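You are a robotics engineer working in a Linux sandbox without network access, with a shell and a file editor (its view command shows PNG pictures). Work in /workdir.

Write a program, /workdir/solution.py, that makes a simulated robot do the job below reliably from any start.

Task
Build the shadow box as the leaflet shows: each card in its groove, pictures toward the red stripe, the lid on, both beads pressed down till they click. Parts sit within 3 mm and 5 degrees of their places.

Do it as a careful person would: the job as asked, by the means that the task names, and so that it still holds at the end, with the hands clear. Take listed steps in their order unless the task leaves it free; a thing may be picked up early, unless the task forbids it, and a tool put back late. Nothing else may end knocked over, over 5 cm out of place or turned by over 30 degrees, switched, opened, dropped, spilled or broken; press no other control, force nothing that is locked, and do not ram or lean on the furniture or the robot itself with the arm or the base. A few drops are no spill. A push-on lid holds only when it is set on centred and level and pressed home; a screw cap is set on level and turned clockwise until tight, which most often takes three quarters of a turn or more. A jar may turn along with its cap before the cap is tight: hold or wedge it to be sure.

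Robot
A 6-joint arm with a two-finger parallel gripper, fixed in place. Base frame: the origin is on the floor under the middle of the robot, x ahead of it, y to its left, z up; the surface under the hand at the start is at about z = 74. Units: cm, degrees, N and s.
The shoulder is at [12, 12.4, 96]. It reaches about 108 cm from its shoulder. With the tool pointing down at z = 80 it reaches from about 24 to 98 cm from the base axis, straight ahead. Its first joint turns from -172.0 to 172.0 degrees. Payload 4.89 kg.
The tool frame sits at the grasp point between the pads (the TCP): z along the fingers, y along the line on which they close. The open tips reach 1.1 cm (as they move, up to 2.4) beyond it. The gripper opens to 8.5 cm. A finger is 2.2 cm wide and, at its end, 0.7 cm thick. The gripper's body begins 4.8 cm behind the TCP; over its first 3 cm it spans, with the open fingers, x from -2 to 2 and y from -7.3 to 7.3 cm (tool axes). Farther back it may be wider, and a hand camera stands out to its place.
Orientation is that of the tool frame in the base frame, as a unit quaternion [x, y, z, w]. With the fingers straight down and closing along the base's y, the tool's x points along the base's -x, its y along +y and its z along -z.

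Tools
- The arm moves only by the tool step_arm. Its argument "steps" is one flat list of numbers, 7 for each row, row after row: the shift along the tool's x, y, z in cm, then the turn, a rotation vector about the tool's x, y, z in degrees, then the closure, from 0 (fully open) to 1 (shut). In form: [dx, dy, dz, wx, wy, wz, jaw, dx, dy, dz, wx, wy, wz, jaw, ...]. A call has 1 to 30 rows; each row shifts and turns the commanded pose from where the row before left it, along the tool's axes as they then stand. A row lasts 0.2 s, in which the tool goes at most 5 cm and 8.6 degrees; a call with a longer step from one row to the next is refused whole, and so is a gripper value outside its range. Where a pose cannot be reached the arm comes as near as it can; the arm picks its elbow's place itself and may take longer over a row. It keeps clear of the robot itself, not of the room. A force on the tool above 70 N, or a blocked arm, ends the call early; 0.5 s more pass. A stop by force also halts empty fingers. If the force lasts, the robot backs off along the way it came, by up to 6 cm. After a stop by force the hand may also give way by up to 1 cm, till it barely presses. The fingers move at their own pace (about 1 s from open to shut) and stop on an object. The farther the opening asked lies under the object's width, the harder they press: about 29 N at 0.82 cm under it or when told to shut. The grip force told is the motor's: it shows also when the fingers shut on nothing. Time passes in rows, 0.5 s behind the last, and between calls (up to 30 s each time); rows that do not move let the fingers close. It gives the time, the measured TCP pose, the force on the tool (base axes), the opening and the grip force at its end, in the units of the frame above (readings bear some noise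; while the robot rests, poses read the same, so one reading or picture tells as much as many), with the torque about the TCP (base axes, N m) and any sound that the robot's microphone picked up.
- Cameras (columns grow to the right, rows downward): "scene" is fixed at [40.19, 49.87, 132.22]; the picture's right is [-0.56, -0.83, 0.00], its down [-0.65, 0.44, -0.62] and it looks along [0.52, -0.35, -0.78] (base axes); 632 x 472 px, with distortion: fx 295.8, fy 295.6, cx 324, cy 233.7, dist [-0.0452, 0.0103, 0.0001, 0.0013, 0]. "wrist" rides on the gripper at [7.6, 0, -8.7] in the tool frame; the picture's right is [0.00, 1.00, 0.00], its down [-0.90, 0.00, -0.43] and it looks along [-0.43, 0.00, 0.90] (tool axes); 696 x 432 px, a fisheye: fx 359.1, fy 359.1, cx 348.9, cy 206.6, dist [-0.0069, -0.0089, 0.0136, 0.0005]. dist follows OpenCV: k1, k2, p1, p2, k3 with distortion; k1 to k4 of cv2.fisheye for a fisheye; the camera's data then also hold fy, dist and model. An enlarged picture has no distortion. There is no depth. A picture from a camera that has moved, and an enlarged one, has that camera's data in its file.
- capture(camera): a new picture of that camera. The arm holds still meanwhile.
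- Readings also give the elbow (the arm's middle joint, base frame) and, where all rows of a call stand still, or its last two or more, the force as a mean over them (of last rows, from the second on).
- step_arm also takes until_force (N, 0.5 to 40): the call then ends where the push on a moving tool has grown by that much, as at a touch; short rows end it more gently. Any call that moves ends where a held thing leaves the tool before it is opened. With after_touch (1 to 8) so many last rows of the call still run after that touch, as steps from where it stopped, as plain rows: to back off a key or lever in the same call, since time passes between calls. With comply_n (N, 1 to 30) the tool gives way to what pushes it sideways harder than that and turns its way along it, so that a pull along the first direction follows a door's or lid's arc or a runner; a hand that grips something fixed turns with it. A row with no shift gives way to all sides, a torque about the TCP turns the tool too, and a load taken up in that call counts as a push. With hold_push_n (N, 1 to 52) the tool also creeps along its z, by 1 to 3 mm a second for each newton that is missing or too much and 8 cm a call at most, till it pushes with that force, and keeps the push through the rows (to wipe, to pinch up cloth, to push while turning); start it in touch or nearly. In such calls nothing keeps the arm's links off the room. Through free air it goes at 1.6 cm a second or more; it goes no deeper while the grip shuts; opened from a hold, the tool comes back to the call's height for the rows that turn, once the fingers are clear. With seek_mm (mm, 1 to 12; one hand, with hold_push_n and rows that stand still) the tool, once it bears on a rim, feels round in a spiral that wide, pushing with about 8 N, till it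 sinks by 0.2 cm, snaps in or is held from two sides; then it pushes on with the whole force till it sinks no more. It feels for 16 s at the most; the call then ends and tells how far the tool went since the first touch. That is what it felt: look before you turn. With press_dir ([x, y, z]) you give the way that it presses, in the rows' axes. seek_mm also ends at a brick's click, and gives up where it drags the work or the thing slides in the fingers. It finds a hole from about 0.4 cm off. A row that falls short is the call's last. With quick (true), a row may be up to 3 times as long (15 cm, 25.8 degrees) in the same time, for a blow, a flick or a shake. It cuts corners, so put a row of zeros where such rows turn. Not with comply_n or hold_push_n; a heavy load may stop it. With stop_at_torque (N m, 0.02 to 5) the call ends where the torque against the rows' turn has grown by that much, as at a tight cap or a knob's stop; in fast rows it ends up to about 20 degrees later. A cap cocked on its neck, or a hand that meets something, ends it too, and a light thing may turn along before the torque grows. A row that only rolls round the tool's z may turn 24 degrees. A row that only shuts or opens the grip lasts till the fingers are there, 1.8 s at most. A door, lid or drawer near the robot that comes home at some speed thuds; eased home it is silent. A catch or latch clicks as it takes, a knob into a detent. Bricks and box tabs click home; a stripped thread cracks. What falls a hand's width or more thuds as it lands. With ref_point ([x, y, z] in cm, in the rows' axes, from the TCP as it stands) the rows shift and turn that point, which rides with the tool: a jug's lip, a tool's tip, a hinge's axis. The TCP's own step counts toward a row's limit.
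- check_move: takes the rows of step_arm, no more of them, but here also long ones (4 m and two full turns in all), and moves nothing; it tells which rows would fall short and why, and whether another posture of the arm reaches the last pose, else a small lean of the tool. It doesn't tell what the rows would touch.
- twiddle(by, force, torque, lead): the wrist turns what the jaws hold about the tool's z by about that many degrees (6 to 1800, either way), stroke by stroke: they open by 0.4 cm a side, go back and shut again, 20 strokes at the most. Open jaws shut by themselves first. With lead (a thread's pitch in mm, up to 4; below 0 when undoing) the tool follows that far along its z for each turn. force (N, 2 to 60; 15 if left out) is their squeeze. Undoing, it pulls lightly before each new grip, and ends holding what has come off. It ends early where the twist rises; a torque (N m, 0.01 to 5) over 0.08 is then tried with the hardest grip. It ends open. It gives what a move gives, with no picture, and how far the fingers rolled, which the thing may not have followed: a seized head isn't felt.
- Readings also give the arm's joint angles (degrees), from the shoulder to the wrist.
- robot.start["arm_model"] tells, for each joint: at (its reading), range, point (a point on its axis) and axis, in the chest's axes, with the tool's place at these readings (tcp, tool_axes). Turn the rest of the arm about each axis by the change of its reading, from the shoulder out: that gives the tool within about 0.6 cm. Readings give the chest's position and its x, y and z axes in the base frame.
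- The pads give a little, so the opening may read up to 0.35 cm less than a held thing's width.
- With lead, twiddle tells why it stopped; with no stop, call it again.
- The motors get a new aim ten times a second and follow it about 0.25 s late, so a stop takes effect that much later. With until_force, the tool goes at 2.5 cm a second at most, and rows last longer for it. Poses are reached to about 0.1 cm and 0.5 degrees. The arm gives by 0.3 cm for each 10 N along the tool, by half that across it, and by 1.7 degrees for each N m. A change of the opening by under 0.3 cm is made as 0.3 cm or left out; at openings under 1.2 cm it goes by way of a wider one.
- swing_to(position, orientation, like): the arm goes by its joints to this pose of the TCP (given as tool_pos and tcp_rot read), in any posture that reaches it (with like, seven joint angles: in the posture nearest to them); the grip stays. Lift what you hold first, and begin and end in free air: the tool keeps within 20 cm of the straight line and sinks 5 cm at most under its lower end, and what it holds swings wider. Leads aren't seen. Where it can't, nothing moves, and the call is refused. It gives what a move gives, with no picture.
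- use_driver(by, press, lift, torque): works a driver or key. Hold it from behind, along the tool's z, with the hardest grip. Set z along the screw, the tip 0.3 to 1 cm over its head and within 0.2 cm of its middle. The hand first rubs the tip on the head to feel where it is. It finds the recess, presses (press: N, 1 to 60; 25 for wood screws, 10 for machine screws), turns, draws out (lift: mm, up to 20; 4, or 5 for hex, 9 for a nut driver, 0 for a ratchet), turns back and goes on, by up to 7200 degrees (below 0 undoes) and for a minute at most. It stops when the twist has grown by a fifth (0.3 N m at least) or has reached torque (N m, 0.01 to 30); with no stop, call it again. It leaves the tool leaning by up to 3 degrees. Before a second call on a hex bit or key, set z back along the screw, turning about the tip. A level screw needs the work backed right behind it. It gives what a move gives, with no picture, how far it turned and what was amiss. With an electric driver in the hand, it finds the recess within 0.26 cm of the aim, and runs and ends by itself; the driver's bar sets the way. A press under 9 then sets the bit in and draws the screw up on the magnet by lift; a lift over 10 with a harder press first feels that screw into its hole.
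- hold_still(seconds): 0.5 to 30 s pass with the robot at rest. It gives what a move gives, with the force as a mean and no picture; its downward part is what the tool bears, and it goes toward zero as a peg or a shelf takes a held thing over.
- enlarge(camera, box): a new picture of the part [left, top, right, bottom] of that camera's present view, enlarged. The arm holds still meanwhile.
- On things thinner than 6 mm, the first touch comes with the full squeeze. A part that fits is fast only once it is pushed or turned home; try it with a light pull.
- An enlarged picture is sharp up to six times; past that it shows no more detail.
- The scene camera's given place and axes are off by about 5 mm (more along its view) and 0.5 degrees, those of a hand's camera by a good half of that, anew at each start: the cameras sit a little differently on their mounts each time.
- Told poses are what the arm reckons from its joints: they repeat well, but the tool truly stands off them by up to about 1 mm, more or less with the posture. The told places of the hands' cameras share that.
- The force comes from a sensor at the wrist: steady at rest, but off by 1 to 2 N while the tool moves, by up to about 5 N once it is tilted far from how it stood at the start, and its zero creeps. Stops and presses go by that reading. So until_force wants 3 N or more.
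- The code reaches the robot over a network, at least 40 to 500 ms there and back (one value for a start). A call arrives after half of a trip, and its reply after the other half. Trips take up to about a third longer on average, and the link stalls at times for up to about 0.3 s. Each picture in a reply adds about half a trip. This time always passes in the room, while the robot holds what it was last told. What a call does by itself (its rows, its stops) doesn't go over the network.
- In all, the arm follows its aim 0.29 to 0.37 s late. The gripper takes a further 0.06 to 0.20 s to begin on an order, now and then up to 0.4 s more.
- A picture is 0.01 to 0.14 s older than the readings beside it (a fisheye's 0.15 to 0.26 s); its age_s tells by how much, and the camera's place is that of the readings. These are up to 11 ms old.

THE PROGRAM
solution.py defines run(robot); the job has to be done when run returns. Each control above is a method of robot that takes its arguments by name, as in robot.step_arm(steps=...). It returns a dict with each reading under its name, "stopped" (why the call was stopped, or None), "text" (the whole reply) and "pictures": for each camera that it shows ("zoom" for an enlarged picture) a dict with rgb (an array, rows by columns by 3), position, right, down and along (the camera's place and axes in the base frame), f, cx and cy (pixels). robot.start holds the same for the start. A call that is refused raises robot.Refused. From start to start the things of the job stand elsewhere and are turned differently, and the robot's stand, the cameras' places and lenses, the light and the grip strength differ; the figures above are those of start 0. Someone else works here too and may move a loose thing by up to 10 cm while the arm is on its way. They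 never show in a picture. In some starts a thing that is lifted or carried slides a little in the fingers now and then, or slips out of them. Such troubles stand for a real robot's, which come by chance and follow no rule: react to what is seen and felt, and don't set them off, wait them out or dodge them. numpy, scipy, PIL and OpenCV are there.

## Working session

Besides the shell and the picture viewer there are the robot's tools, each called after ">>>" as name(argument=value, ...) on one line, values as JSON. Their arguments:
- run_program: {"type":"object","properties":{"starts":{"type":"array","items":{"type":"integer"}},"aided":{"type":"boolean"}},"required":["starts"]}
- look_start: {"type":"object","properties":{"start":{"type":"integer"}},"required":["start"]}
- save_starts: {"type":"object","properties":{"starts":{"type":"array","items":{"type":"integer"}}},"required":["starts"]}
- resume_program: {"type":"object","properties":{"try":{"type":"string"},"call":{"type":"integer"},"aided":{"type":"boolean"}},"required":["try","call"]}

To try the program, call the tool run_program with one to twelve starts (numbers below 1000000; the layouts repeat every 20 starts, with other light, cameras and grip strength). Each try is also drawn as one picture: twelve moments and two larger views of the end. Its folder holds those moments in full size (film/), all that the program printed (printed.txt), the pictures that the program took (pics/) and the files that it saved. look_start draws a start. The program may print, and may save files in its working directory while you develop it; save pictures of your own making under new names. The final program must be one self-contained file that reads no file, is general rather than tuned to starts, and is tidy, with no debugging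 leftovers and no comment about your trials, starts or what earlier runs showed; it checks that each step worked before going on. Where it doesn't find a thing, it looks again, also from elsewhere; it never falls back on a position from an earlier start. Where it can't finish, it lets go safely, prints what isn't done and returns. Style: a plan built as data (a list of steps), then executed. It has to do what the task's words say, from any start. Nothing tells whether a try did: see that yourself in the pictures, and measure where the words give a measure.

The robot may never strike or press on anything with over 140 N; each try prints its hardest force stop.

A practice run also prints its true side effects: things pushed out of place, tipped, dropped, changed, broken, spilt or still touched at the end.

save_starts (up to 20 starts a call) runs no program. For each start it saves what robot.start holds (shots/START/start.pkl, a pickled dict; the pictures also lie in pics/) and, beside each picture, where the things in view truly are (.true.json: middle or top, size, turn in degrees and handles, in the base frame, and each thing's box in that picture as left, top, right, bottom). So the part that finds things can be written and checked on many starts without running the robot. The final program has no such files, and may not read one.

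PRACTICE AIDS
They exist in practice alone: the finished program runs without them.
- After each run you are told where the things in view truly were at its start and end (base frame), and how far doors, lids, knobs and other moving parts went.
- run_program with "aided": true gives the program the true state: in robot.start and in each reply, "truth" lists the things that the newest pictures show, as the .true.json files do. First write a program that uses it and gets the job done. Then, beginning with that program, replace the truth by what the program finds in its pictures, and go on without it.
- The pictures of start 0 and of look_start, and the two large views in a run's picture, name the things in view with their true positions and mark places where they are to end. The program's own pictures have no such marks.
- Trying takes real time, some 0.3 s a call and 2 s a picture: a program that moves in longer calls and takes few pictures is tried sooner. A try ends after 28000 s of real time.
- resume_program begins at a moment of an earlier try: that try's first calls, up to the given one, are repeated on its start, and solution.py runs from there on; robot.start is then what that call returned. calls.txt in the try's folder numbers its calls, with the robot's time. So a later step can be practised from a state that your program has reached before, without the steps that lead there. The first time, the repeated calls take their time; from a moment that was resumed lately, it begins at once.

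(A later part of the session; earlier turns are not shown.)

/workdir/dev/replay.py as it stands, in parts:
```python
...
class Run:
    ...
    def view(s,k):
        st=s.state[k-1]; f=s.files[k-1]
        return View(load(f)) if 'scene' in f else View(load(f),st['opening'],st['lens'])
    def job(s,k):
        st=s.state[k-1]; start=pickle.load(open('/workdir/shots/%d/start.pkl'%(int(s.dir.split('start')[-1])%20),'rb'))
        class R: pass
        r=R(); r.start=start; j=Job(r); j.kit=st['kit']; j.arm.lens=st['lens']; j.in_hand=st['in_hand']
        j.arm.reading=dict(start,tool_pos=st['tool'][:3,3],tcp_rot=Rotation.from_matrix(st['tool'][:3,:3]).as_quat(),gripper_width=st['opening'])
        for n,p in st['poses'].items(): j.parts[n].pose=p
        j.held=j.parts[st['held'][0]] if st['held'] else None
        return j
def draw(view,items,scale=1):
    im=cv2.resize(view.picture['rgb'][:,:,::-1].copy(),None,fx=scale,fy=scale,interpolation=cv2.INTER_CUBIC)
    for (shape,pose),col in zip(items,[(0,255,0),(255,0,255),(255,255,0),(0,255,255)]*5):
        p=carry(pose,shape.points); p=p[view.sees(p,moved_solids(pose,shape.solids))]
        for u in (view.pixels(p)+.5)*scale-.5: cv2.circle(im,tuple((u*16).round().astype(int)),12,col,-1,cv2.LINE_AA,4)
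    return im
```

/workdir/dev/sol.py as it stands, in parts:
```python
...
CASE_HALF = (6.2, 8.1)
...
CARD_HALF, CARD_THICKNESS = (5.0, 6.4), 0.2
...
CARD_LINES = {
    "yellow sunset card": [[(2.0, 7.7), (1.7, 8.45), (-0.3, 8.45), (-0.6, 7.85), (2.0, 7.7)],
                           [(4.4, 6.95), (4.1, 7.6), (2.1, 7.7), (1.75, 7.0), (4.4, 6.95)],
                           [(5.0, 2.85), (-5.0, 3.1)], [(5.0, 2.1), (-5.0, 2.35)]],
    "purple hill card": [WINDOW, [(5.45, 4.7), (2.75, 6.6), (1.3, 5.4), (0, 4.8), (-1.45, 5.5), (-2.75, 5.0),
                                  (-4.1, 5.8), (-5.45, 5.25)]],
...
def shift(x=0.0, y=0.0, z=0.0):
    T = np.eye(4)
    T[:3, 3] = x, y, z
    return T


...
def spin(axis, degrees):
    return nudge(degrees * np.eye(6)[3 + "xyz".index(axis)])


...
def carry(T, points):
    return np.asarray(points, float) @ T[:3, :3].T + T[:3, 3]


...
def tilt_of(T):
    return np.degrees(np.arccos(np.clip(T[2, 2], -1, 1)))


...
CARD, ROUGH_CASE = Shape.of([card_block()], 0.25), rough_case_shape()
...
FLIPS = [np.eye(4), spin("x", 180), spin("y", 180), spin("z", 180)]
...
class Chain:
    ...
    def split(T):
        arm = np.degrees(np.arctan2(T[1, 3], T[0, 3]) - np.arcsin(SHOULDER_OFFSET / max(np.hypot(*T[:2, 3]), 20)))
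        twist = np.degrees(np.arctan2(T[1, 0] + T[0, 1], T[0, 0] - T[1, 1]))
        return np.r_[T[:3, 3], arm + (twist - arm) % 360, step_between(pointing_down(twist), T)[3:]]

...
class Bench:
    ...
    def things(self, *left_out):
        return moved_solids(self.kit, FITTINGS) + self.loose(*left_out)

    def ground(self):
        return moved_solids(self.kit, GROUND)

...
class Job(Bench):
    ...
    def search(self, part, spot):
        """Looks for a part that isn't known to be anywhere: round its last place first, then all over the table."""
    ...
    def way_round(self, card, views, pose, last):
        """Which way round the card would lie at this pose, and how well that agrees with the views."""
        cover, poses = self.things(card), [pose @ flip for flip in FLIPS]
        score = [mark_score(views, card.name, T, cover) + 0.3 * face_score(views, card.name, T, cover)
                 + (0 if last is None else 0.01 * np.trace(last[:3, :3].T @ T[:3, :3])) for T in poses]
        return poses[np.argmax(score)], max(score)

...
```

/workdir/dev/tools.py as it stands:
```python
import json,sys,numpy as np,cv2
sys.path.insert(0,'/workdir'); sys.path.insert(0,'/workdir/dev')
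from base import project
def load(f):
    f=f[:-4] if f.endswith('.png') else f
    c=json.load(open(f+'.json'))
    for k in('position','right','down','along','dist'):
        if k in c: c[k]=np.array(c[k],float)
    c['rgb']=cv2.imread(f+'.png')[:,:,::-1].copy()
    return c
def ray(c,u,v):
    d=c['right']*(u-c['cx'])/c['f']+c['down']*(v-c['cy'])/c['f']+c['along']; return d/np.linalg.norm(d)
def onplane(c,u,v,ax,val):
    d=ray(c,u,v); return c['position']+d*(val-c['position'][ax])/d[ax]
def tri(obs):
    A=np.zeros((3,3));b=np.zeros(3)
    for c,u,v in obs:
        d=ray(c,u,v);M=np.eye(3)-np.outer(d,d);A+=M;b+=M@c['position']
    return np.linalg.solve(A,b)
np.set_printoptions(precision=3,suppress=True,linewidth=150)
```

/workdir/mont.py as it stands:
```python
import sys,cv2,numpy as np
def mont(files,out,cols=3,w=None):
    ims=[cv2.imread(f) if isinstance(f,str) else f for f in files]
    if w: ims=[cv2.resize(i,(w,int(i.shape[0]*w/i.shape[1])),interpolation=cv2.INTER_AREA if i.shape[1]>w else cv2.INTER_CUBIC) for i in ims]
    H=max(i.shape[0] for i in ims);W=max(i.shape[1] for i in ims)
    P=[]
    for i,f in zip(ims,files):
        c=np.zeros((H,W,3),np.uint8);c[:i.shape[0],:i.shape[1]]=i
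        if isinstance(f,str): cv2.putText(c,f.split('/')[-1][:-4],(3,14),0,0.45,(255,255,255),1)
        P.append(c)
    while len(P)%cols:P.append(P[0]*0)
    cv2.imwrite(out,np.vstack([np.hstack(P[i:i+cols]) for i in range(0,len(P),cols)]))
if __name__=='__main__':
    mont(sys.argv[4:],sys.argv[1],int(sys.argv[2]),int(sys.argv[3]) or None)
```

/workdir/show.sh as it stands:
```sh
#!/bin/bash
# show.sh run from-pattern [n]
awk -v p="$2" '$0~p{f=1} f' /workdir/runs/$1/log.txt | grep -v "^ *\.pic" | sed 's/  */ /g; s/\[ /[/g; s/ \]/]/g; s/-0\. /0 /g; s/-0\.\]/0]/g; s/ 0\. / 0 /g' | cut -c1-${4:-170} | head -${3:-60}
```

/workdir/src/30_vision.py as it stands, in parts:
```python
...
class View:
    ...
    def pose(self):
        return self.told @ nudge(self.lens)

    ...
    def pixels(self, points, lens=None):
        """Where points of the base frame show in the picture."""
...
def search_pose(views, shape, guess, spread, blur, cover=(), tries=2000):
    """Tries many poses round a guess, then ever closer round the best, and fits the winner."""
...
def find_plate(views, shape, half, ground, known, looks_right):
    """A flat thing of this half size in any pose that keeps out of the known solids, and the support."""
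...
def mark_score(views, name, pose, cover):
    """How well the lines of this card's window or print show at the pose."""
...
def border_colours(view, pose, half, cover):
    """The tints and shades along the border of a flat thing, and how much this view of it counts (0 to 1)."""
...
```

```bash
cd /workdir && ./show.sh 016_start0 "insert_card yellow" 50 160; echo; ./show.sh 016_start8 "insert_card yellow" 50 160
```

```text
>insert_card yellow sunset card 0 [call 41 t=84.0]
 <choose_grasp (G[5.43 -0.58 0]z[-0.97 0.24 0.]x[-0.24 -0.97 0.], <[4.74 0.01 6.6] r[0. -90. 0.]>) 4s
 >take yellow sunset card [call 41 t=84.0]
 ~fit_pose CARD (<[11.46 28.96 5.01] r[-0.1 -90. 0.1]>, 0.76) d [0.01 -0.05 -0.01 0.03 -0.06 0.03]
 =truth yellow sunse [5.59 0.09 18.54] -90.00 0 in tool [0.77 -0.01 5.31]
 ~fit_pose CASE (<[0. 0.02 0.] r[0. 0 0.]>, 0.78) d [0.01 0.01 0 0 0 0.02]
 ~fit_held_card d(tool) [-0.02 0.01 -0.09 0.07 0.32 0.03] (<[5.63 0.12 18.56] r[-0.2 -90. 0.2]>, 1.00)
 #64 stopped in row 11 touch [-0.8 -0.3 0.5] w 0.20 <[4.82 0 6.62] r[0. -90.1 0.1]>
 =truth yellow sunse [4.79 -0.01 6.64] -90.00 0
 ~fit_pose CARD (<[4.77 0.03 6.61] r[0. -90. 0.]>, 0.84) d [0.01 0 -0.02 0.02 0 0.]
<insert_card True 32s
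>insert_card purple hill card 1 [call 68 t=147.0]
 <choose_grasp (G[5.43 0.58 0.]z[-0.97 -0.24 0]x[-0.24 0.97 0], <[2.85 0.03 6.6] r[0. -90. 0.]>)
 >take purple hill card [call 68 t=147.0]
 ~fit_pose CARD (<[11.56 -18.04 4.96] r[0.1 -89.9 -0.1]>, 0.90) d [0.03 -0.02 -0.01 -0.01 0.21 -0.03]
 =truth purple hill [3.89 0.09 18.34] -90.00 0 in tool [0.84 -0.01 5.3]
 ~fit_pose CASE (<[0.02 -0.04 0.] r[0. 0 0]>, 0.74) d [0.01 -0.06 0 0 0. -0.07]
 ~fit_held_card d(tool) [0.03 0 -0.66 0.22 5.35 0.07] (<[3.95 0.16 18.9] r[4.1 -89.7 -4.5]>, 1.00)
 #90 stopped in row 10 touch [-1.4 1.4 0.8] w 0.20 <[2.93 0.09 16.66] r[-0.3 -90. 0.4]>
 #91 stopped in row 4: touch [-1.3 0.7 -0.5] w 0.20 <[2.92 0.07 16.57] r[-0.5 -90. 0.7]>
 =truth purple hill [3.79 -0.21 17.74] -90.00 6 in tool [0.76 0.01 5.31]
 ~fit_pose CASE (<[0.01 -0.02 0] r[0. 0 -0.1]>, 0.78) d [-0.01 0.01 0 0 0. -0.02]
 ~fit_held_card d(tool) [-0.19 0.01 -1.13 -0.09 0.89 -0.05] (<[3.81 0.17 19.38] r[0.8 -90. -0.5]>, 1.00)
 #102 stopped in row 12 touch [-0.8 4.2 2.5] w 0.16 <[2.78 0.16 15.99] r[-0.2 -90.5 0.1]>
 #104 stopped in row 3: touch [-1.3 4.7 2.5] w 0.16 <[2.82 0.03 15.56] r[-0.3 -90.3 0.3]>
 #105 stopped in row 3: touch [-1. 4.4 2.5] w 0.16 <[2.8 0.03 15.43] r[-0.4 -90.2 0.4]>
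 !!TROUBLE it doesn't go into its groove [call 106] line 1349
>set_down [call 106 t=199.2]
 !!TROUBLE the hand can't get there [call 106] line 1016
>set_down [call 106 t=199.2]
 !!TROUBLE the hand can't get there [call 106] line 1016
>set_down [call 106 t=199.2]
 !!TROUBLE the hand can't get there [call 106] line 1016
>set_down [call 106 t=199.2]
 !!TROUBLE the hand can't get there [call 106] line 1016
>set_down [call 106 t=199.2]
 !!TROUBLE the hand can't get there [call 106] line 1016
>set_down [call 106 t=199.2]
 !!TROUBLE the hand can't get there [call 106] line 1016
>set_down [call 106 t=199.2]
 !!TROUBLE the hand can't get there [call 106] line 1016
<choose_grasp None 3s
Traceback (most recent call last):
 File "solution.py", line 1620, in run
 try: _run(_Spy(robot))
 ~~~~^^^^^^^^^^^^^
 File "solution.py", line 1518, in run
 job.take_card(card, choice[0])
 ~~~~~~^^^
TypeError: 'NoneType' object is not subscriptable

>insert_card yellow sunset card 0 [call 41 t=88.6]
 <choose_grasp (G[5.43 0.58 0.]z[-0.97 -0.24 0]x[-0.24 0.97 0], <[4.91 -0.07 6.6] r[0. -90. 0.]>)
 >take yellow sunset card [call 41 t=88.6]
 ~fit_pose CARD (<[11.84 29.02 4.99] r[-0.1 -89.8 0.1]>, 0.91) d [0.03 0.11 -0.05 0.01 0.25 0.]
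 =truth yellow sunse [5.9 -0.24 18.42] -90.00 0 in tool [0.63 0.05 5.45]
 ~fit_pose CASE (<[0.19 -0.1 0.] r[0 0 0.]>, 0.77) d [0.03 -0.03 0 0 0 -0.01]
 ~fit_held_card d(tool) [0.38 0 -0.36 0.1 0.61 -0.09] (<[5.93 0.39 18.66] r[0.5 -89.7 -0.2]>, 1.00)
 #63 stopped in row 8: touch [-0.1 0.3 0.2] w 0.19 <[4.9 -0.08 16.96] r[-0.2 -89.9 0.2]>
 #64 stopped in row 4: touch [-1.1 -0.8 1.8] w 0.19 <[4.91 -0.08 16.96] r[-0.2 -90.3 0.3]>
 =truth yellow sunse [5.8 -0.64 17.62] -90.00 0 in tool [0.76 -0.01 5.84]
 ~fit_pose CASE (<[0.18 -0.11 0.] r[0 0 0.]>, 0.76) d [0 0 0 0 0 0]
 ~fit_held_card d(tool) [0.35 -0.01 0.28 0.05 0.4 0.03] (<[5.84 0.23 17.93] r[0.5 -89.6 -0.4]>, 1.00)
 #75 stopped in row 7: touch [-0.5 0 0.6] w 0.19 <[4.92 -0.06 17.11] r[-0.5 -90.1 0.5]>
 #76 stopped in row 5: touch [0. -0.9 1.2] w 0.19 <[4.95 -0.06 17.12] r[-0.3 -90. 0.4]>
 !!TROUBLE it doesn't go into its groove [call 77] line 1349
>set_down [call 77 t=160.8]
 #83 stopped in row 16 touch [-0.5 -0.7 0.] w 0.19 <[11.87 29.11 5.49] r[0.1 -89.8 -0.2]>
>insert_card yellow sunset card 0 [call 85 t=176.5]
 >search yellow sunset card [call 85 t=176.5]
 =truth yellow sunse [11.82 28.24 5.12] -90.00 0
 ~fit_pose BOARD_WITH_STANDS (<[0.27 -0.15 0] r[0 0 -0.1]>, 0.65) d [0.27 -0.15 0 0 0 -0.05]
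 ~search_pose CARD (<[11.55 28.43 4.96] r[-0.2 -90.1 0.2]>, 0.83) d [-0.04 -0.57 -0.05 0.06 -0.11 0.25] 4s
 ~find_plate CARD (<[11.54 28.43 4.86] r[127.1 -0.1 -127.3]>, 0.75) 25s
 <spot_card True <[11.55 28.43 4.96] r[-0.2 -90.1 0.2]> 29s
 <choose_grasp (G[5.43 0.58 0.]z[-0.97 -0.24 0]x[-0.24 0.97 0], <[4.67 0.05 6.6] r[0.1 -90. 0.1]>)
 >take yellow sunset card [call 98 t=200.2]
 ~fit_pose CARD (<[11.53 28.5 4.97] r[-0.2 -89.9 0.2]>, 0.94) d [0.02 0.07 0.01 -0.01 0.25 -0.01]
 ~fit_pose CASE (<[-0.11 0.05 0.] r[0 0 0.1]>, 0.78) d [-0.03 0.01 0 0 0 -0.03]
 ~fit_held_card d(tool) [-0.05 0 -0.06 0.11 -0.05 -0.21] (<[5.55 -0.03 18.46] r[-0.1 -89.8 0.5]>, 1.00)
 #119 stopped in row 5: touch [-0.5 0.1 1.3] w 0.19 <[4.65 0.02 7.34] r[0.1 -89.9 0.2]>
 =truth yellow sunse [5.54 0.01 17.62] -90.00 0 in tool [0.92 0.04 5.96]
 ~fit_pose CASE (<[-0.08 0.01 0.] r[0 0 0.]>, 0.78) d [0.04 -0.03 0 0 0 -0.05]
 ~fit_held_card d(tool) [0.44 0 0.38 -0.07 0.5 0.03] (<[5.54 0.33 17.76] r[0.1 -89.8 -0.7]>, 1.00)
 #130 stopped in row 8: touch [-0.3 -0.1 0.7] w 0.19 <[4.71 -0.02 16.92] r[-0.1 -90.1 0.4]>
 #131 stopped in row 5: touch [-0.4 -0.5 1.7] w 0.19 <[4.72 -0.01 16.89] r[-0.3 -90.2 0.4]>
 !!TROUBLE it doesn't go into its groove [call 132] line 1349
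>set_down [call 132 t=278.1]
 #138 stopped in row 17 touch [-1.2 -0.5 1.] w 0.19 <[11.57 28.53 5.27] r[0 -89.8 0.1]>
>insert_card yellow sunset card 0 [call 140 t=293.8]
 >search yellow sunset card [call 140 t=293.8]
 =truth yellow sunse [11.52 28.19 5.12] -90.00 0
 ~fit_pose BOARD_WITH_STANDS (<[0. -0.01 0] r[0 0 0]>, 0.69) d [0. -0.01 0 0 0 -0.02]
 ~search_pose CARD (<[11.55 28.21 4.96] r[-0.1 -89.9 0.2]>, 0.84) d [-0.04 -0.79 -0.05 0.07 0.11 0.25] 3s
 ~find_plate CARD (<[11.55 28.2 4.94] r[127.1 0 -127.3]>, 0.82) 8s
 <spot_card True <[11.55 28.21 4.96] r[-0.1 -89.9 0.2]> 11s
 <choose_grasp (G[5.43 0.58 0.]z[-0.97 -0.24 0]x[-0.24 0.97 0], <[4.67 0.03 6.6] r[0. -90. 0.]>)
 >take yellow sunset card [call 153 t=317.3]
 ~fit_pose CARD (<[11.53 28.26 4.97] r[-0.2 -89.7 0.2]>, 0.94) d [0.02 0.06 0.02 -0.06 0.21 -0.01]
 =truth yellow sunse [5.53 -0.17 18.42] -90.00 1 in tool [0.6 0.03 5.29]
 ~fit_pose CASE (<[-0.09 0.05 0.] r[0. 0 0]>, 0.77) d [-0.01 0.03 0 0 0 -0.03]
```

```bash
cd /workdir && for s in 2 6 8 9 11; do ls runs/016_start$s/pics/*.png | sort -t/ -k4 -n | tail -4 | head -3; done > /tmp/l.txt; python mont.py /tmp/m.png 5 380 $(awk 'NR%3==1' /tmp/l.txt) $(awk 'NR%3==2' /tmp/l.txt) $(awk 'NR%3==0' /tmp/l.txt)
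```

```text
(no output)
```

View /tmp/m.png

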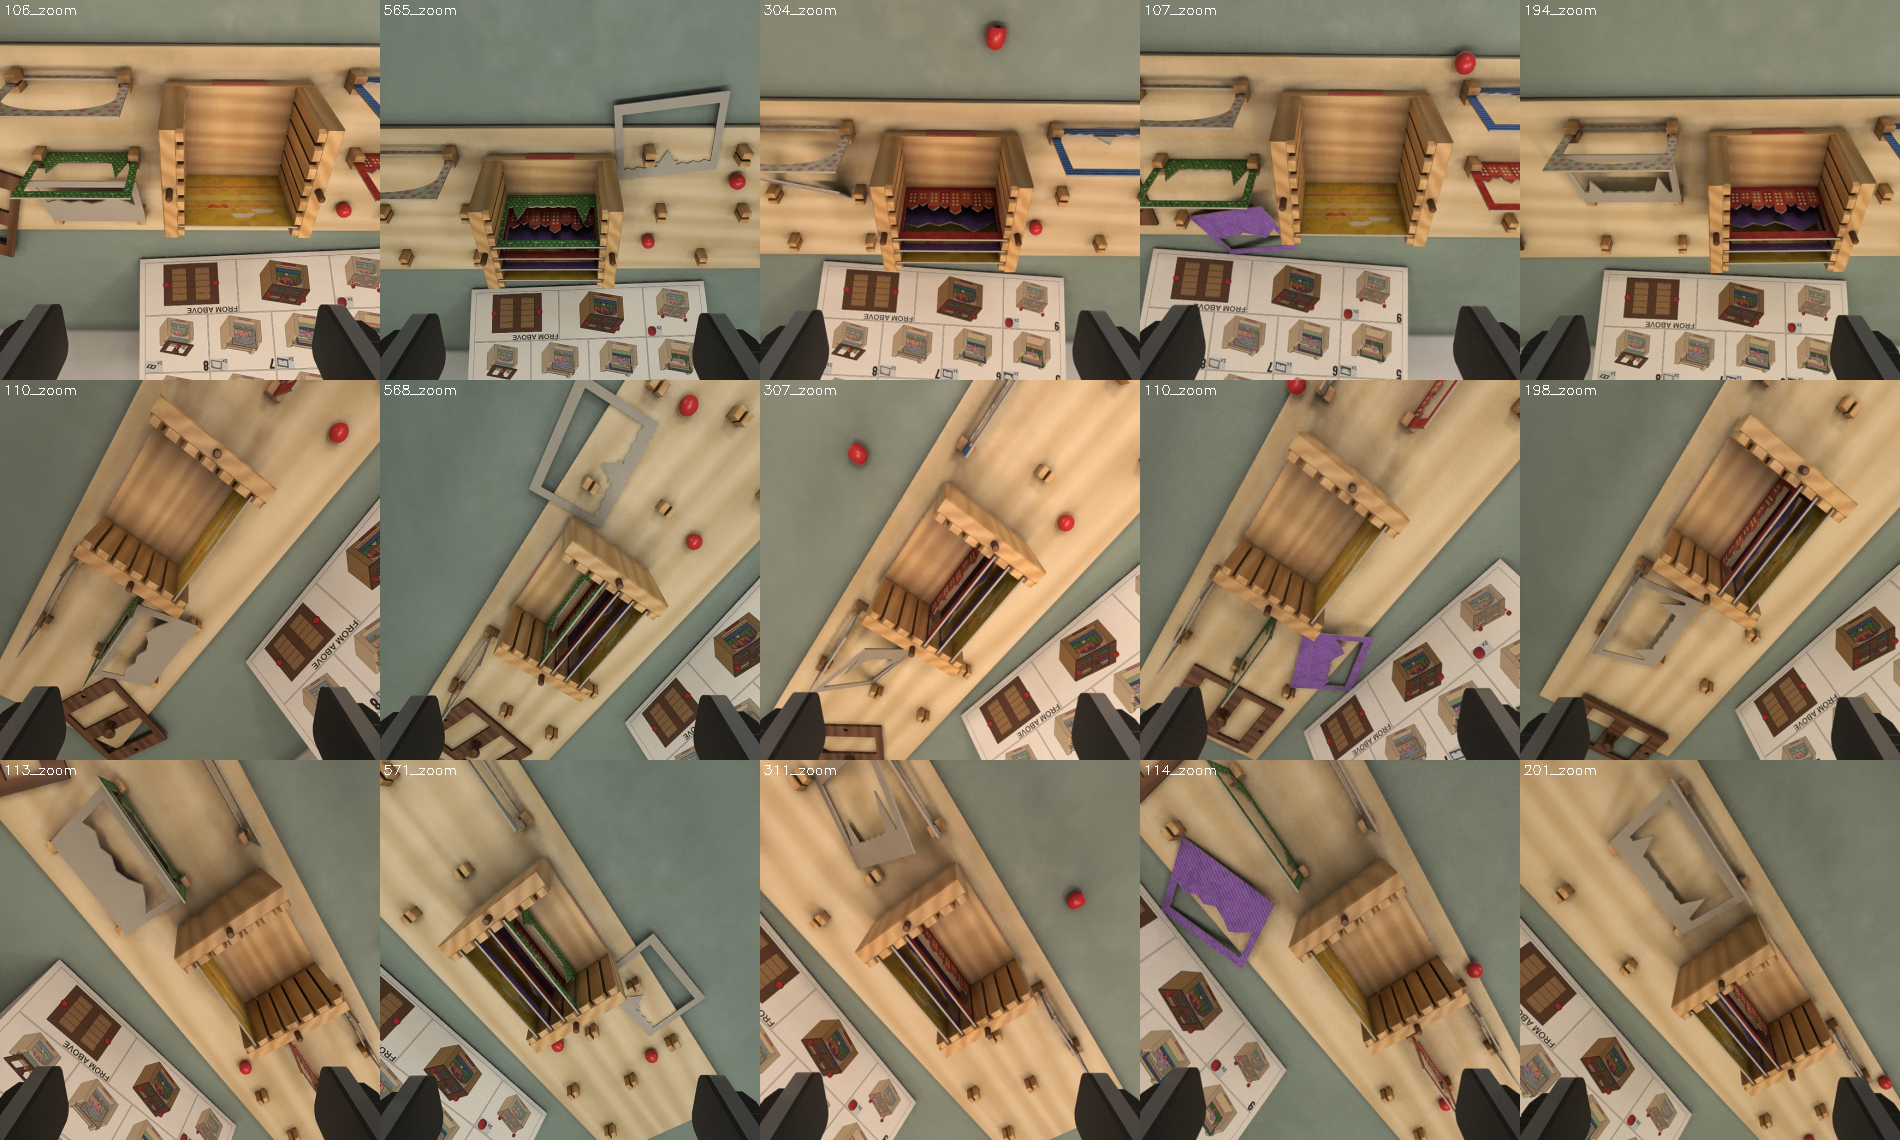

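```bash
cd /workdir && ls runs/010_start12/pics/*.png; cat dev/t_blk.py | head -40
```

```text
runs/010_start12/pics/000_scene.png
runs/010_start12/pics/000_wrist.png
runs/010_start12/pics/005_wrist.png
runs/010_start12/pics/009_zoom.png
runs/010_start12/pics/013_zoom.png
runs/010_start12/pics/017_zoom.png
runs/010_start12/pics/021_zoom.png
runs/010_start12/pics/025_zoom.png
runs/010_start12/pics/029_zoom.png
runs/010_start12/pics/033_zoom.png
runs/010_start12/pics/037_zoom.png
runs/010_start12/pics/041_zoom.png
runs/010_start12/pics/045_zoom.png
runs/010_start12/pics/049_zoom.png
runs/010_start12/pics/053_zoom.png
runs/010_start12/pics/059_scene.png
runs/010_start12/pics/065_scene.png
runs/010_start12/pics/071_scene.png
runs/010_start12/pics/077_scene.png
runs/010_start12/pics/083_scene.png
runs/010_start12/pics/089_scene.png
runs/010_start12/pics/095_scene.png
runs/010_start12/pics/104_zoom.png
runs/010_start12/pics/106_zoom.png
runs/010_start12/pics/116_zoom.png
runs/010_start12/pics/120_zoom.png
runs/010_start12/pics/123_zoom.png
runs/010_start12/pics/127_zoom.png
from tools import *
from sol import *
import pickle
from scipy.optimize import minimize
K,lens,fs=pickle.load(open('/tmp/k.pkl','rb'))
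vs=[View(load(f),None,lens) for f in fs[-4:-1]]
def shape(p):
    y0,y1,w,s,h,c,ch=p
    return Shape.of([prism([(k*s,0),(k*w,0),(k*w,h-ch),(k*(w-c),h),(k*(s+c),h),(k*s,h-ch)],1,y0,y1) for k in(1,-1)],0.1)
p=np.array([5.1,6.3,.9,.13,1.6,.12,.2]); T=K@shift(*STANDS[4])
for h in(1.2,1.4,1.6,1.8,2.0):
    p[4]=h; T1,s=search_pose(vs,shape(p),T,np.array([.15,.15,.05,.1,.1,.1]),0.15); print(h,step_between(T,T1),s)
def pts(x):
    e=np.concatenate([prism([(k*x[3],0),(k*x[2],0),(k*x[2],x[4]-x[6]),(k*(x[2]-x[5]),x[4]),(k*(x[3]+x[5]),x[4]),(k*x[3],x[4]-x[6])],1,x[0],x[1])[0] for k in(1,-1)])
    t=np.linspace(.15,.85,6)[:,None,None]
    return carry(T@shift(*x[7:10]),(e[:,0]*(1-t)+e[:,1]*t).reshape(-1,3)),np.tile(unit(e[:,1]-e[:,0]),(6,1))@T[:3,:3].T
x=np.r_[p,0,0,0]; x[4]=1.6
for rad in(30,20,14,10,7,5,3):
    P,Tn=pts(x); M=[]
    for v in vs:
        seen=v.sees(P,moved_solids(T@shift(*x[7:10]),shape(x[:7]).solids)); uv,n,ok=v.edges_near(P,Tn,rad); M.append((v,uv,n,ok&seen))
    x=solve(lambda x:np.concatenate([((v.pixels(pts(x)[0])-uv)*n).sum(1)[ok] for v,uv,n,ok in M])*3/rad,x,x,[.3]*8+[.001,.05]); print(x)
# bead profile
for s in(2,5,8):
    import glob
    c=load(sorted(glob.glob(f'runs/005_start{s}/pics/*zoom.png'))[0]); v=View(c)
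    m=(redness(v.log)>0.5).astype(np.uint8); cn=max(cv2.findContours(m,0,1)[0],key=len); h=cv2.approxPolyDP(cv2.convexHull(cn),1.0,True)[:,0]
    Q=np.array([onplane(c,*p,2,75.0) for p in h])[:,:2]; d=np.roll(Q,-1,0)-Q; i=np.linalg.norm(d,axis=1).argmax(); e=unit(d[i]); o=Q[i]+d[i]/2
    print(np.round(np.c_[(Q-o)@e,abs((Q-o)@[e[1],-e[0]])],2).tolist())
```

```bash
cd /workdir && python mont.py /tmp/m.png 3 520 runs/010_start12/pics/{116,120,123}_zoom.png
```

```text
(no output)
```

View /tmp/m.png

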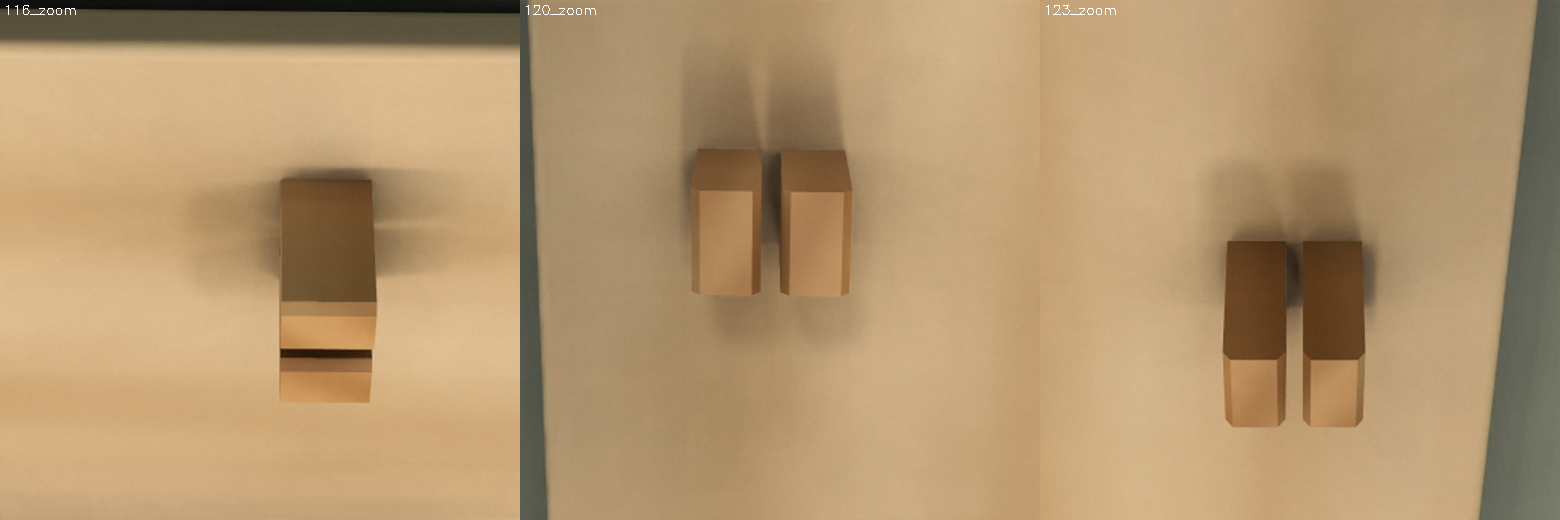

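```bash
cd /workdir && for r in 016_start6 016_start12; do grep -n -B3 -A14 "left the tool" runs/$r/log.txt | grep -v "\.pic" | grep -E "left the|truth.*(green|yellow)|spot_card|take|set_down" | sed 's/  */ /g; s/the commanded pose is now the measured one//' | cut -c1-170; echo; done; ./show.sh 016_start6 "insert_card green" 60 150 | grep -v "search_pose\|fit_pose"
```

```text
129- >take yellow sunset card [call 209 t=380.1]
132: #222 stopped in row 1: the held thing left the tool;  [ 0.1 -0.4 -0.5] w 0.00 <[11.56 27.55 8.1 ] r[ 0.5 -89.8 0.2]>
137- =truth yellow sunse [11.63 27.19 5.09] -90.00 0
144- <spot_card True <[11.51 27.2 4.93] r[ 0.1 -90. 0.2]> 27s
146- >take yellow sunset card [call 236 t=433.7]
164->set_down [call 272 t=505.9]
165: #273 stopped in row 15: the held thing left the tool;  [ 0.2 -0.4 -0.3] w 0.00 <[11.64 27.18 9.78] r[ 0. -90. 0.]>
170- =truth yellow sunse [11.74 25.99 5.09] -91.00 0
177- <spot_card True <[11.57 25.93 5.04] r[ -0.8 -90. -0.8]> 30s
179- >take yellow sunset card [call 287 t=530.3]
256- >take green tree card [call 425 t=785.0]
259: #436 stopped in row 4: the held thing left the tool;  [-0.6 0.3 -1.1] w 0.00 <[ 2.56 -17.95 13.48] r[ 0.1 -89.9 0.7]>
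271- <spot_card True <[ 5.56 -35.41 -0.19] r[-176.8 26.1 2. ]> 16s
273- !!TROUBLE no way to take it [call 450] line 1357

136- >take yellow sunset card [call 212 t=446.4]
139: #225 stopped in row 9: the held thing left the tool;  [-0.5 0.8 -0.3] w 0.00 <[ 9.83 18.55 17.82] r[ 0.3 -90. -0. ]>
144- =truth yellow sunse [11.54 27.91 5.04] -90.00 0
151- <spot_card True <[11.52 27.8 5. ] r[ 0.1 -90. 0.1]> 14s
153- >take yellow sunset card [call 239 t=507.6]

>insert_card green tree card 3 [call 425 t=785.0]
 <choose_grasp (G[5.43 0.58 0.]z[-0.97 -0.24 0]x[-0.24 0.97 0], <[-0.89 0.05 6.6] r[0.1 -90. 0.1]>)
 >take green tree card [call 425 t=785.0]
 #436 stopped in row 4: the held thing left the tool; the commanded pose is now the measured one [-0.6 0.3 -1.1] w 0.00 <[2.56 -17.95 13.48] r[0.1 -89
 !!TROUBLE it slipped out of the fingers [call 436] line 873
>insert_card green tree card 3 [call 437 t=803.7]
 >search green tree card [call 437 t=803.7]
 ~find_plate CARD (<[5.56 -35.41 -0.19] r[1.8 -1.8 163.2]>, 0.81) 10s
 <spot_card True <[5.56 -35.41 -0.19] r[-176.8 26.1 2.]> 16s
 >stand_card green tree card [call 450 t=822.9]
 !!TROUBLE no way to take it [call 450] line 1357
>insert_card green tree card 3 [call 450 t=822.9]
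 >search green tree card [call 450 t=822.9]
 ~find_plate CARD (<[-0.94 -33.33 0.15] r[-0.1 2.3 -17.1]>, 0.69) 19s
 <spot_card True <[-0.94 -33.33 0.15] r[177.8 -26.7 -3.6]> 20s
 >stand_card green tree card [call 462 t=852.3]
 !!TROUBLE no way to take it [call 462] line 1357
>insert_card green tree card 3 [call 462 t=852.3]
 >search green tree card [call 462 t=852.3]
 ~find_plate CARD (<[2.46 -18.1 4.98] r[-126.9 0.3 127.6]>, 0.85) 9s
 <spot_card True <[2.46 -18.1 4.98] r[-0.2 -89.7 0]> 9s
 <choose_grasp (G[5.43 0.58 0.]z[-0.97 -0.24 0]x[-0.24 0.97 0], <[-0.94 -0.12 6.6] r[0. -90. 0.]>)
 >take green tree card [call 474 t=887.6]
 =truth green tree c [0.13 -0.12 18.49] -90.00 1 in tool [0.69 0.06 5.25]
 ~fit_held_card d(tool) [-0.01 0 -0.14 -0.08 0.49 -0.04] (<[-0.01 -0.08 18.47] r[0.2 -89.8 -0.5]>, 1.00)
 #498 stopped in row 9: touch [-1.3 0 0.5] w 0.21 <[-0.92 -0.05 6.73] r[0.1 -90.4 0.2]>
 =truth green tree c [-0.77 -0.02 6.69] -90.00 0
<insert_card True 41s
<choose_grasp (G[5.43 0.58 0.]z[-0.97 -0.24 0]x[-0.24 0.97 0], <[-2.85 -0.12 6.6] r[0. -90. 0.]>)
>take blue river card [call 502 t=940.9]
 =truth blue river c [-7.96 14.38 0.19] -83.00 90
```

```bash
cd /workdir && grep -H "spot_lid" runs/016_*/log.txt | awk -F'[/:]' '{printf "%s %s\n",$2,$4}' | sed 's/  */ /g' | cut -c1-100; ./show.sh 016_start6 "search green" 16 150; grep -n "\.pic" runs/016_start6/log.txt | awk -F: '$1>259 && $1<275'
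```

```text
016_start0 <spot_lid False None 40s
016_start0 <spot_lid True <[ 10.23 -38.34 -0. ] r[ -0. -0.3 -69.8]> 58s
016_start10 <spot_lid False None 47s
016_start10 <spot_lid True <[ 8.12 -40.33 0.05] r[-0.2 -0. -6.6]> 36s
016_start11 <spot_lid False None 41s
016_start11 <spot_lid True <[ 4.4 -42.89 -0.14] r[ 6.9 7.2 -89.9]> 59s
016_start12 <spot_lid False None 46s
016_start12 <spot_lid True <[ 10.19 -41.13 0.01] r[ 0.2 0.1 -135. ]> 58s
016_start14 <spot_lid False None 42s
016_start14 <spot_lid True <[ 2.53 -36.44 -0.03] r[ 0.3 -0. 118.8]> 38s
016_start2 <spot_lid False None 39s
016_start2 <spot_lid True <[ 11.07 -36.5 0.01] r[ 0.5 0.2 66.9]> 55s
016_start3 <spot_lid False None 47s
016_start3 <spot_lid True <[ 3.98 -43.98 -0.18] r[ 1.6 -8. 162.7]> 60s
016_start5 <spot_lid False None 43s
016_start5 <spot_lid True <[ 10.67 -42.02 -0.09] r[ 6.6 -1. 20.4]> 54s
016_start6 <spot_lid False None 49s
016_start6 <spot_lid True <[ 2.1 -34.13 -0.03] r[ -0. 0.4 -107. ]> 58s
016_start7 <spot_lid False None 42s
016_start7 <spot_lid True <[ 5.51 -42.06 -0.07] r[ 6. -1.8 33.5]> 57s
016_start8 <spot_lid False None 39s
016_start8 <spot_lid True <[ 6.62 -40.92 -0.06] r[ 0.1 0.3 33.5]> 39s
016_start9 <spot_lid False None 43s
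016_start9 <spot_lid True <[ 5.03 -34.23 -0.03] r[ 0.4 -0.3 90. ]> 38s
 >search green tree card [call 437 t=803.7]
 ~fit_pose BOARD_WITH_STANDS (<[0.03 0.15 0] r[0. 0 0.1]>, 0.50) d [0.03 0.15 0 0 0. 0.09]
 ~search_pose CARD (<[11.01 -18.09 4.79] r[0.6 -92.5 -0.2]>, 0.27) d [-0.21 -0.09 0.49 0.26 -2.49 -0.46] 3s
 ~search_pose CARD (<[2.5 -18.09 4.99] r[0.1 -89.9 -0.1]>, 0.80) d [-0.01 -0.09 0 -0.02 0.08 -0.13] 2s
 ~find_plate CARD (<[5.56 -35.41 -0.19] r[1.8 -1.8 163.2]>, 0.81) 10s
 <spot_card True <[5.56 -35.41 -0.19] r[-176.8 26.1 2.]> 16s
 >stand_card green tree card [call 450 t=822.9]
 !!TROUBLE no way to take it [call 450] line 1357
>insert_card green tree card 3 [call 450 t=822.9]
 >search green tree card [call 450 t=822.9]
 ~fit_pose BOARD_WITH_STANDS (<[0. 0 0] r[0. 0 0.]>, 0.57) d [0. 0 0 0 0. 0.03]
 ~find_plate CARD (<[-0.94 -33.33 0.15] r[-0.1 2.3 -17.1]>, 0.69) 19s
 <spot_card True <[-0.94 -33.33 0.15] r[177.8 -26.7 -3.6]> 20s
 >stand_card green tree card [call 462 t=852.3]
 !!TROUBLE no way to take it [call 462] line 1357
>insert_card green tree card 3 [call 462 t=852.3]
263:    .pic78
264:    .pic79
265:    .pic80
266:    .pic81
```

```bash
cd /workdir/dev && cat > t_tint.py <<'E'
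from replay import *
import glob
rows={}
for d in sorted(glob.glob('../runs/016_*'))+sorted(glob.glob('../runs/015_*')):
    R=Run(d.split('/')[-1]); j=R.job(15)
    out={}
    for k in range(7,15):
        v=R.view(k)
        for n in CARD_LINES:
            c=j.parts[n]
            if c.pose is None: continue
            t,s,w=border_colours(v,c.pose,CARD_HALF,j.things(c))
            if w>0.15:
                face=(v.eye-c.pose[:3,3])@c.pose[:3,2]>0
                out.setdefault(n.split()[0] if face else 'back',[]).append([*np.median(t,0),np.median(s),np.median(norm(np.diff(t,axis=0),axis=1))])
        for n,T in (('wood',j.kit@shift(0,33,0)),('table',j.kit@shift(-17,18,-1)),('lid',j.parts['lid'].pose@shift(z=.6))):
            t,s,w=border_colours(v,T,CASE_HALF if n=='lid' else CARD_HALF,j.things(j.parts['lid']))
            if w>0.15: out.setdefault(n,[]).append([*np.median(t,0),np.median(s),np.median(norm(np.diff(t,axis=0),axis=1))])
    print(d[8:],' '.join(f'{n}{np.round(np.mean(out[n],0)[:3],2)}' for n in('back','cream','wood','table','lid') if n in out).replace('  ',' '))
    for n in out: rows.setdefault(n,[]).extend(np.array(out[n])-[*np.mean(out['wood'],0)[:3],0])
for n,r in rows.items(): r=np.array(r); print(n,len(r),r.mean(0),r.std(0),r.min(0),r.max(0))
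E
python t_tint.py
```

```text
016_start0 cream[ 0.14 -0.22 -0.19] wood[ 0.18 -0.28 0.22] table[-0.  -0.14 -0.04] lid[ 0.34 -0.28 -0.5 ]
016_start10 cream[ 0.1 -0.19 -0.11] wood[ 0.13 -0.26 0.21] table[-0.05 -0.12 -0.05] lid[ 0.29 -0.25 -0.52]
016_start11 cream[ 0.12 -0.2 -0.12] wood[ 0.16 -0.27 0.2 ] table[-0.02 -0.14 -0.05] lid[ 0.33 -0.28 -0.6 ]
016_start12 cream[ 0.13 -0.2 -0.23] wood[ 0.15 -0.25 0.23] table[-0.02 -0.13 -0. ] lid[ 0.32 -0.26 -0.5 ]
016_start14 cream[ 0.17 -0.24 -0.19] wood[ 0.21 -0.31 0.23] table[ 0.03 -0.17 -0.03] lid[ 0.35 -0.28 -0.48]
016_start2 cream[ 0.16 -0.19 -0.22] wood[ 0.16 -0.26 0.22] table[-0.02 -0.12 -0.05] lid[ 0.32 -0.25 -0.48]
016_start3 cream[ 0.12 -0.2 -0.17] wood[ 0.14 -0.24 0.22] table[-0.04 -0.11 -0.03] lid[ 0.3 -0.26 -0.57]
016_start5 cream[ 0.12 -0.2 -0.11] wood[ 0.14 -0.28 0.24] table[-0.04 -0.14 -0.01] lid[ 0.31 -0.28 -0.56]
016_start6 cream[ 0.09 -0.18 -0.26] wood[ 0.11 -0.22 0.22] table[-0.08 -0.09 -0.03] lid[ 0.24 -0.2 -0.47]
016_start7 cream[ 0.11 -0.15 -0.23] wood[ 0.12 -0.21 0.22] table[-0.06 -0.08 -0.03] lid[ 0.28 -0.22 -0.58]
016_start8 cream[ 0.16 -0.2 -0.12] wood[ 0.19 -0.26 0.24] table[ 0.01 -0.14 -0. ] lid[ 0.34 -0.26 -0.49]
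016_start9 cream[ 0.14 -0.21 -0.24] wood[ 0.15 -0.25 0.24] table[-0.03 -0.12 -0.01] lid[ 0.29 -0.23 -0.46]
015_start1 cream[ 0.13 -0.18 -0.1 ] wood[ 0.16 -0.27 0.25] table[-0.02 -0.13 -0. ] lid[ 0.3 -0.25 -0.48]
015_start13 cream[ 0.16 -0.23 -0.2 ] wood[ 0.18 -0.29 0.25] table[-0.  -0.16 -0.01] lid[ 0.33 -0.27 -0.48]
015_start4 cream[ 0.09 -0.18 -0.22] wood[ 0.11 -0.24 0.24] table[-0.07 -0.1 -0.01] lid[ 0.28 -0.25 -0.57]
yellow 56 [ 0.07 -0.56 -0.27  0.04] [0.01 0.07 0.04 0.01] [ 0.05 -0.68 -0.37  0.02] [ 0.09 -0.45 -0.2   0.06]
red 18 [ 0.76  0.11 -1.26  0.03] [0.01 0.01 0.04 0.01] [ 0.72  0.08 -1.38  0.03] [ 0.79  0.12 -1.2   0.05]
blue 18 [-0.42  0.56 -0.82  0.02] [0.04 0.02 0.07 0.01] [-0.46  0.52 -1.05  0.02] [-0.33  0.59 -0.74  0.04]
wood 60 [0.   0.   0.   0.01] [0.   0.   0.02 0.  ] [-0.   -0.   -0.04  0.01] [0.   0.01 0.05 0.01]
table 60 [-0.18  0.13 -0.25  0.01] [0.   0.01 0.05 0.  ] [-0.19  0.12 -0.34  0.  ] [-0.17  0.15 -0.16  0.01]
purple 60 [ 0.16  0.56 -0.92  0.02] [0.01 0.04 0.04 0.  ] [ 0.14  0.49 -1.01  0.01] [ 0.19  0.64 -0.85  0.03]
green 15 [-0.42 -0.32 -0.66  0.08] [0.02 0.02 0.05 0.01] [-0.44 -0.35 -0.74  0.07] [-0.39 -0.28 -0.58  0.09]
cream 15 [-0.02  0.06 -0.41  0.08] [0.01 0.01 0.06 0.01] [-0.04  0.04 -0.48  0.06] [-0.01  0.08 -0.32  0.11]
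lid 60 [ 0.15  0.   -0.74  0.02] [0.02 0.02 0.06 0.  ] [ 0.1  -0.04 -0.86  0.01] [ 0.18  0.06 -0.61  0.03]
```

```bash
cd /workdir/dev && cat > t_drop.py <<'E'
from replay import *
import sys,re
for name in sys.argv[1:]:
    R=Run(name); n=len(R.state); j=R.job(n)
    card=j.parts[re.search(r'DROP (.*? card)',open(R.dir+'/printed.txt').read()).group(1)]
    true=re.search(r'  at (.*)',open(R.dir+'/printed.txt').read()).group(1)
    last,card.pose=card.pose,None
    views=[R.view(k) for k in range(n-3,n+1)]
    t0=time.time(); pose,s=find_plate(views,CARD,CARD_HALF,j.ground(),j.things(),lambda p:True)
    K=inv(j.kit)@pose
    print(name,card.name,'true',true,'| found',K[:3,3],'tilt',round(tilt_of(K)),round(s,2),f'{time.time()-t0:.0f}s')
    P=j.way_round(card,views,pose,last)[0]; print('   x',(inv(j.kit)@P)[:3,0],'z',(inv(j.kit)@P)[:3,2],[round(mark_score(views,card.name,pose@f,j.things()),2) for f in FLIPS])
    w=np.mean([np.median(border_colours(R.view(k),j.kit@shift(0,33,0),CARD_HALF,j.things())[0],0) for k in(7,8,9)],0)
    for v in views:
        t,sh,wt=border_colours(v,P,CARD_HALF,j.things())
        if wt: print('   ','face' if (v.eye-P[:3,3])@P[:3,2]>0 else 'back',np.median(t,0)-w,np.round([np.median(sh),np.median(norm(np.diff(t,axis=0),axis=1)),wt],2))
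E
python t_drop.py 016_start2 016_start6 016_start8 016_start9 016_start11 016_start12
```

```text
016_start2 purple hill card true [  7.1 -18.    4.5] -90.0 66 | found [5.04 0.39 6.64] tilt 87 0.84 10s
   x [-0.05 -0.    1.  ] z [-1.    0.01 -0.05] [np.float64(0.0), np.float64(0.0), np.float64(0.0), np.float64(0.0)]
016_start6 blue river card true [-8.  14.4  0.2] -83.0 90 | found [ 2.28 -1.04  5.39] tilt 77 0.86 8s
   x [ 0.  1. -0.] z [-0.98  0.   -0.22] [np.float64(0.0), np.float64(0.0), np.float64(0.0), np.float64(0.0)]
016_start8 green tree card true [ -1.3 -17.8   5.2] -15.0 89 | found [ 3.49 -0.2   6.61] tilt 82 0.81 10s
   x [-0.13 -0.    0.99] z [-0.99  0.   -0.13] [np.float64(0.0), np.float64(0.0), np.float64(0.0), np.float64(0.0)]
016_start9 purple hill card true [ 13.5 -15.4   1.8] -113.0 99 | found [ 5.55 -0.17  6.58] tilt 84 0.8 7s
   x [-0.11  0.02  0.99] z [-0.99  0.01 -0.11] [np.float64(0.0), np.float64(0.0), np.float64(0.0), np.float64(0.0)]
016_start11 green tree card true [ -1.7 -18.1   4.4] -90.0 66 | found [4.37 0.1  6.82] tilt 73 0.85 10s
   x [-0.29 -0.    0.96] z [-0.96 -0.01 -0.29] [np.float64(0.0), np.float64(0.0), np.float64(0.0), np.float64(0.0)]
016_start12 green tree card true [ -1.8 -18.1   4.4] -90.0 66 | found [ 1.5  -0.25  6.64] tilt 90 0.92 9s
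   x [-0.  0. -1.] z [ 1.   -0.05 -0.  ] [np.float64(0.23), np.float64(0.24), np.float64(0.17), np.float64(0.12)]
```

```bash
cd /workdir/dev && cat > /tmp/t.py <<'E'
from replay import *
G={'016_start6':shift(-8,14.4,.1)@spin('z',7),'016_start2':shift(7.1,-18,4.5)@spin('y',24),'016_start11':shift(-1.7,-18.1,4.4)@spin('y',24),'016_start9':shift(13.5,-15.4,1.8)@spin('z',22)@spin('y',-9)}
for name,g in G.items():
    R=Run(name); n=len(R.state); j=R.job(n)
    for p in j.parts.values():
        if p.pose is not None and p.pose[2,3]>j.kit[2,3]+14: p.pose=None
    views=[R.view(k) for k in range(n-3,n+1)]
    P,s=max((search_pose(views,CARD,j.kit@g@spin('y',a),[.3,.3,.3,3,3,3],.3,j.things()) for a in(0,18,42,-48)),key=lambda f:f[1])
    print(name,(inv(j.kit)@P)[:3,3],tilt_of(P),s)
    w=np.mean([np.median(border_colours(R.view(k),j.kit@shift(0,33,0),CARD_HALF,j.things())[0],0) for k in(7,8,9)],0)
    for v in views:
        t,sh,wt=border_colours(v,P,CARD_HALF,j.things())
        if wt: print('   ',np.median(t,0)-w,np.round([np.median(sh),np.median(norm(np.diff(t,axis=0),axis=1)),wt,np.percentile(norm(t-np.median(t,0),axis=1),80)],2))
E
PYTHONPATH=. python /tmp/t.py
```

```text
Traceback (most recent call last):
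  File "/tmp/t.py", line 1, in <module>
    from replay import *
  File "/workdir/dev/replay.py", line 1, in <module>
    from tools import load
  File "/workdir/dev/tools.py", line 1, in <module>
    import json,sys,numpy as np,cv2
ModuleNotFoundError: No module named 'cv2'
```

```bash
cd /workdir/dev && echo $PYTHONPATH; cp /tmp/t.py t_tmp.py; python t_tmp.py
```

```text
016_start6 [-8.1  14.35  0.14] 0.33056514762499933 0.938614201640964
    [-0.05  0.11] [0.12 0.01 0.86 0.01]
    [-0.05  0.11] [0.14 0.01 0.98 0.01]
    [-0.05  0.11] [0.12 0.   0.71 0.01]
    [-0.05  0.11] [0.11 0.   0.88 0.01]
016_start2 [  7.08 -17.87   4.3 ] 23.049745912135602 0.899629831907276
    [-0.05  0.1 ] [0.1  0.   0.29 0.01]
    [-0.05  0.1 ] [0.1  0.   0.5  0.01]
    [-0.05  0.1 ] [0.08 0.   0.55 0.01]
    [-0.04  0.1 ] [-0.1   0.01  0.84  0.01]
016_start11 [ -1.88 -18.15   4.4 ] 24.119799194419215 0.8913176483675399
    [-0.04  0.09] [0.06 0.01 0.31 0.01]
    [-0.04  0.09] [0.05 0.   0.74 0.01]
    [-0.04  0.09] [-0.    0.01  0.84  0.01]
    [-0.03  0.1 ] [-0.11  0.01  0.88  0.01]
016_start9 [ 13.56 -15.14   1.74] 17.749284530259466 0.8113929221285602
    [0.19 0.68] [-0.4   0.02  0.45  0.04]
    [0.19 0.68] [-0.41  0.02  0.58  0.04]
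    [0.19 0.69] [-0.41  0.03  0.8   0.05]
    [0.19 0.68] [-0.45  0.03  0.79  0.04]
```

```bash
cd /workdir/dev && cat > t_tmp.py <<'E'
from replay import *
G={'016_start2':shift(7.1,-18,4.5)@spin('y',24),'016_start11':shift(-1.7,-18.1,4.4)@spin('y',24)}
ims=[]
for name,g in G.items():
    R=Run(name); n=len(R.state); j=R.job(n)
    for p in j.parts.values():
        if p.pose is not None and p.pose[2,3]>j.kit[2,3]+14: p.pose=None
    views=[R.view(k) for k in range(n-3,n+1)]
    P,s=max((search_pose(views,CARD,j.kit@g@spin('y',a),[.3,.3,.3,3,3,3],.3,j.things()) for a in(0,18,42,-48)),key=lambda f:f[1])
    print(carry(inv(j.kit)@P,[[5,6.4,0],[5,-6.4,0],[-5,6.4,0],[-5,-6.4,0]]))
    row=[]
    for v in views:
        im=draw(v,[(CARD,P)],2); c=(v.pixels(P[:3,3])*2).astype(int); im=cv2.copyMakeBorder(im,300,300,300,300,0); row.append(im[c[1]+70:c[1]+530,c[0]+70:c[0]+530])
    ims.append(np.hstack(row))
cv2.imwrite('/tmp/m.png',np.vstack(ims))
E
python t_tmp.py
```

```text
[[ 11.67 -11.45   2.38]
 [ 11.69 -24.25   2.31]
 [  2.47 -11.49   6.3 ]
 [  2.49 -24.29   6.22]]
[[  2.68 -11.75   2.36]
 [  2.68 -24.55   2.36]
 [ -6.45 -11.75   6.44]
 [ -6.44 -24.55   6.44]]
```

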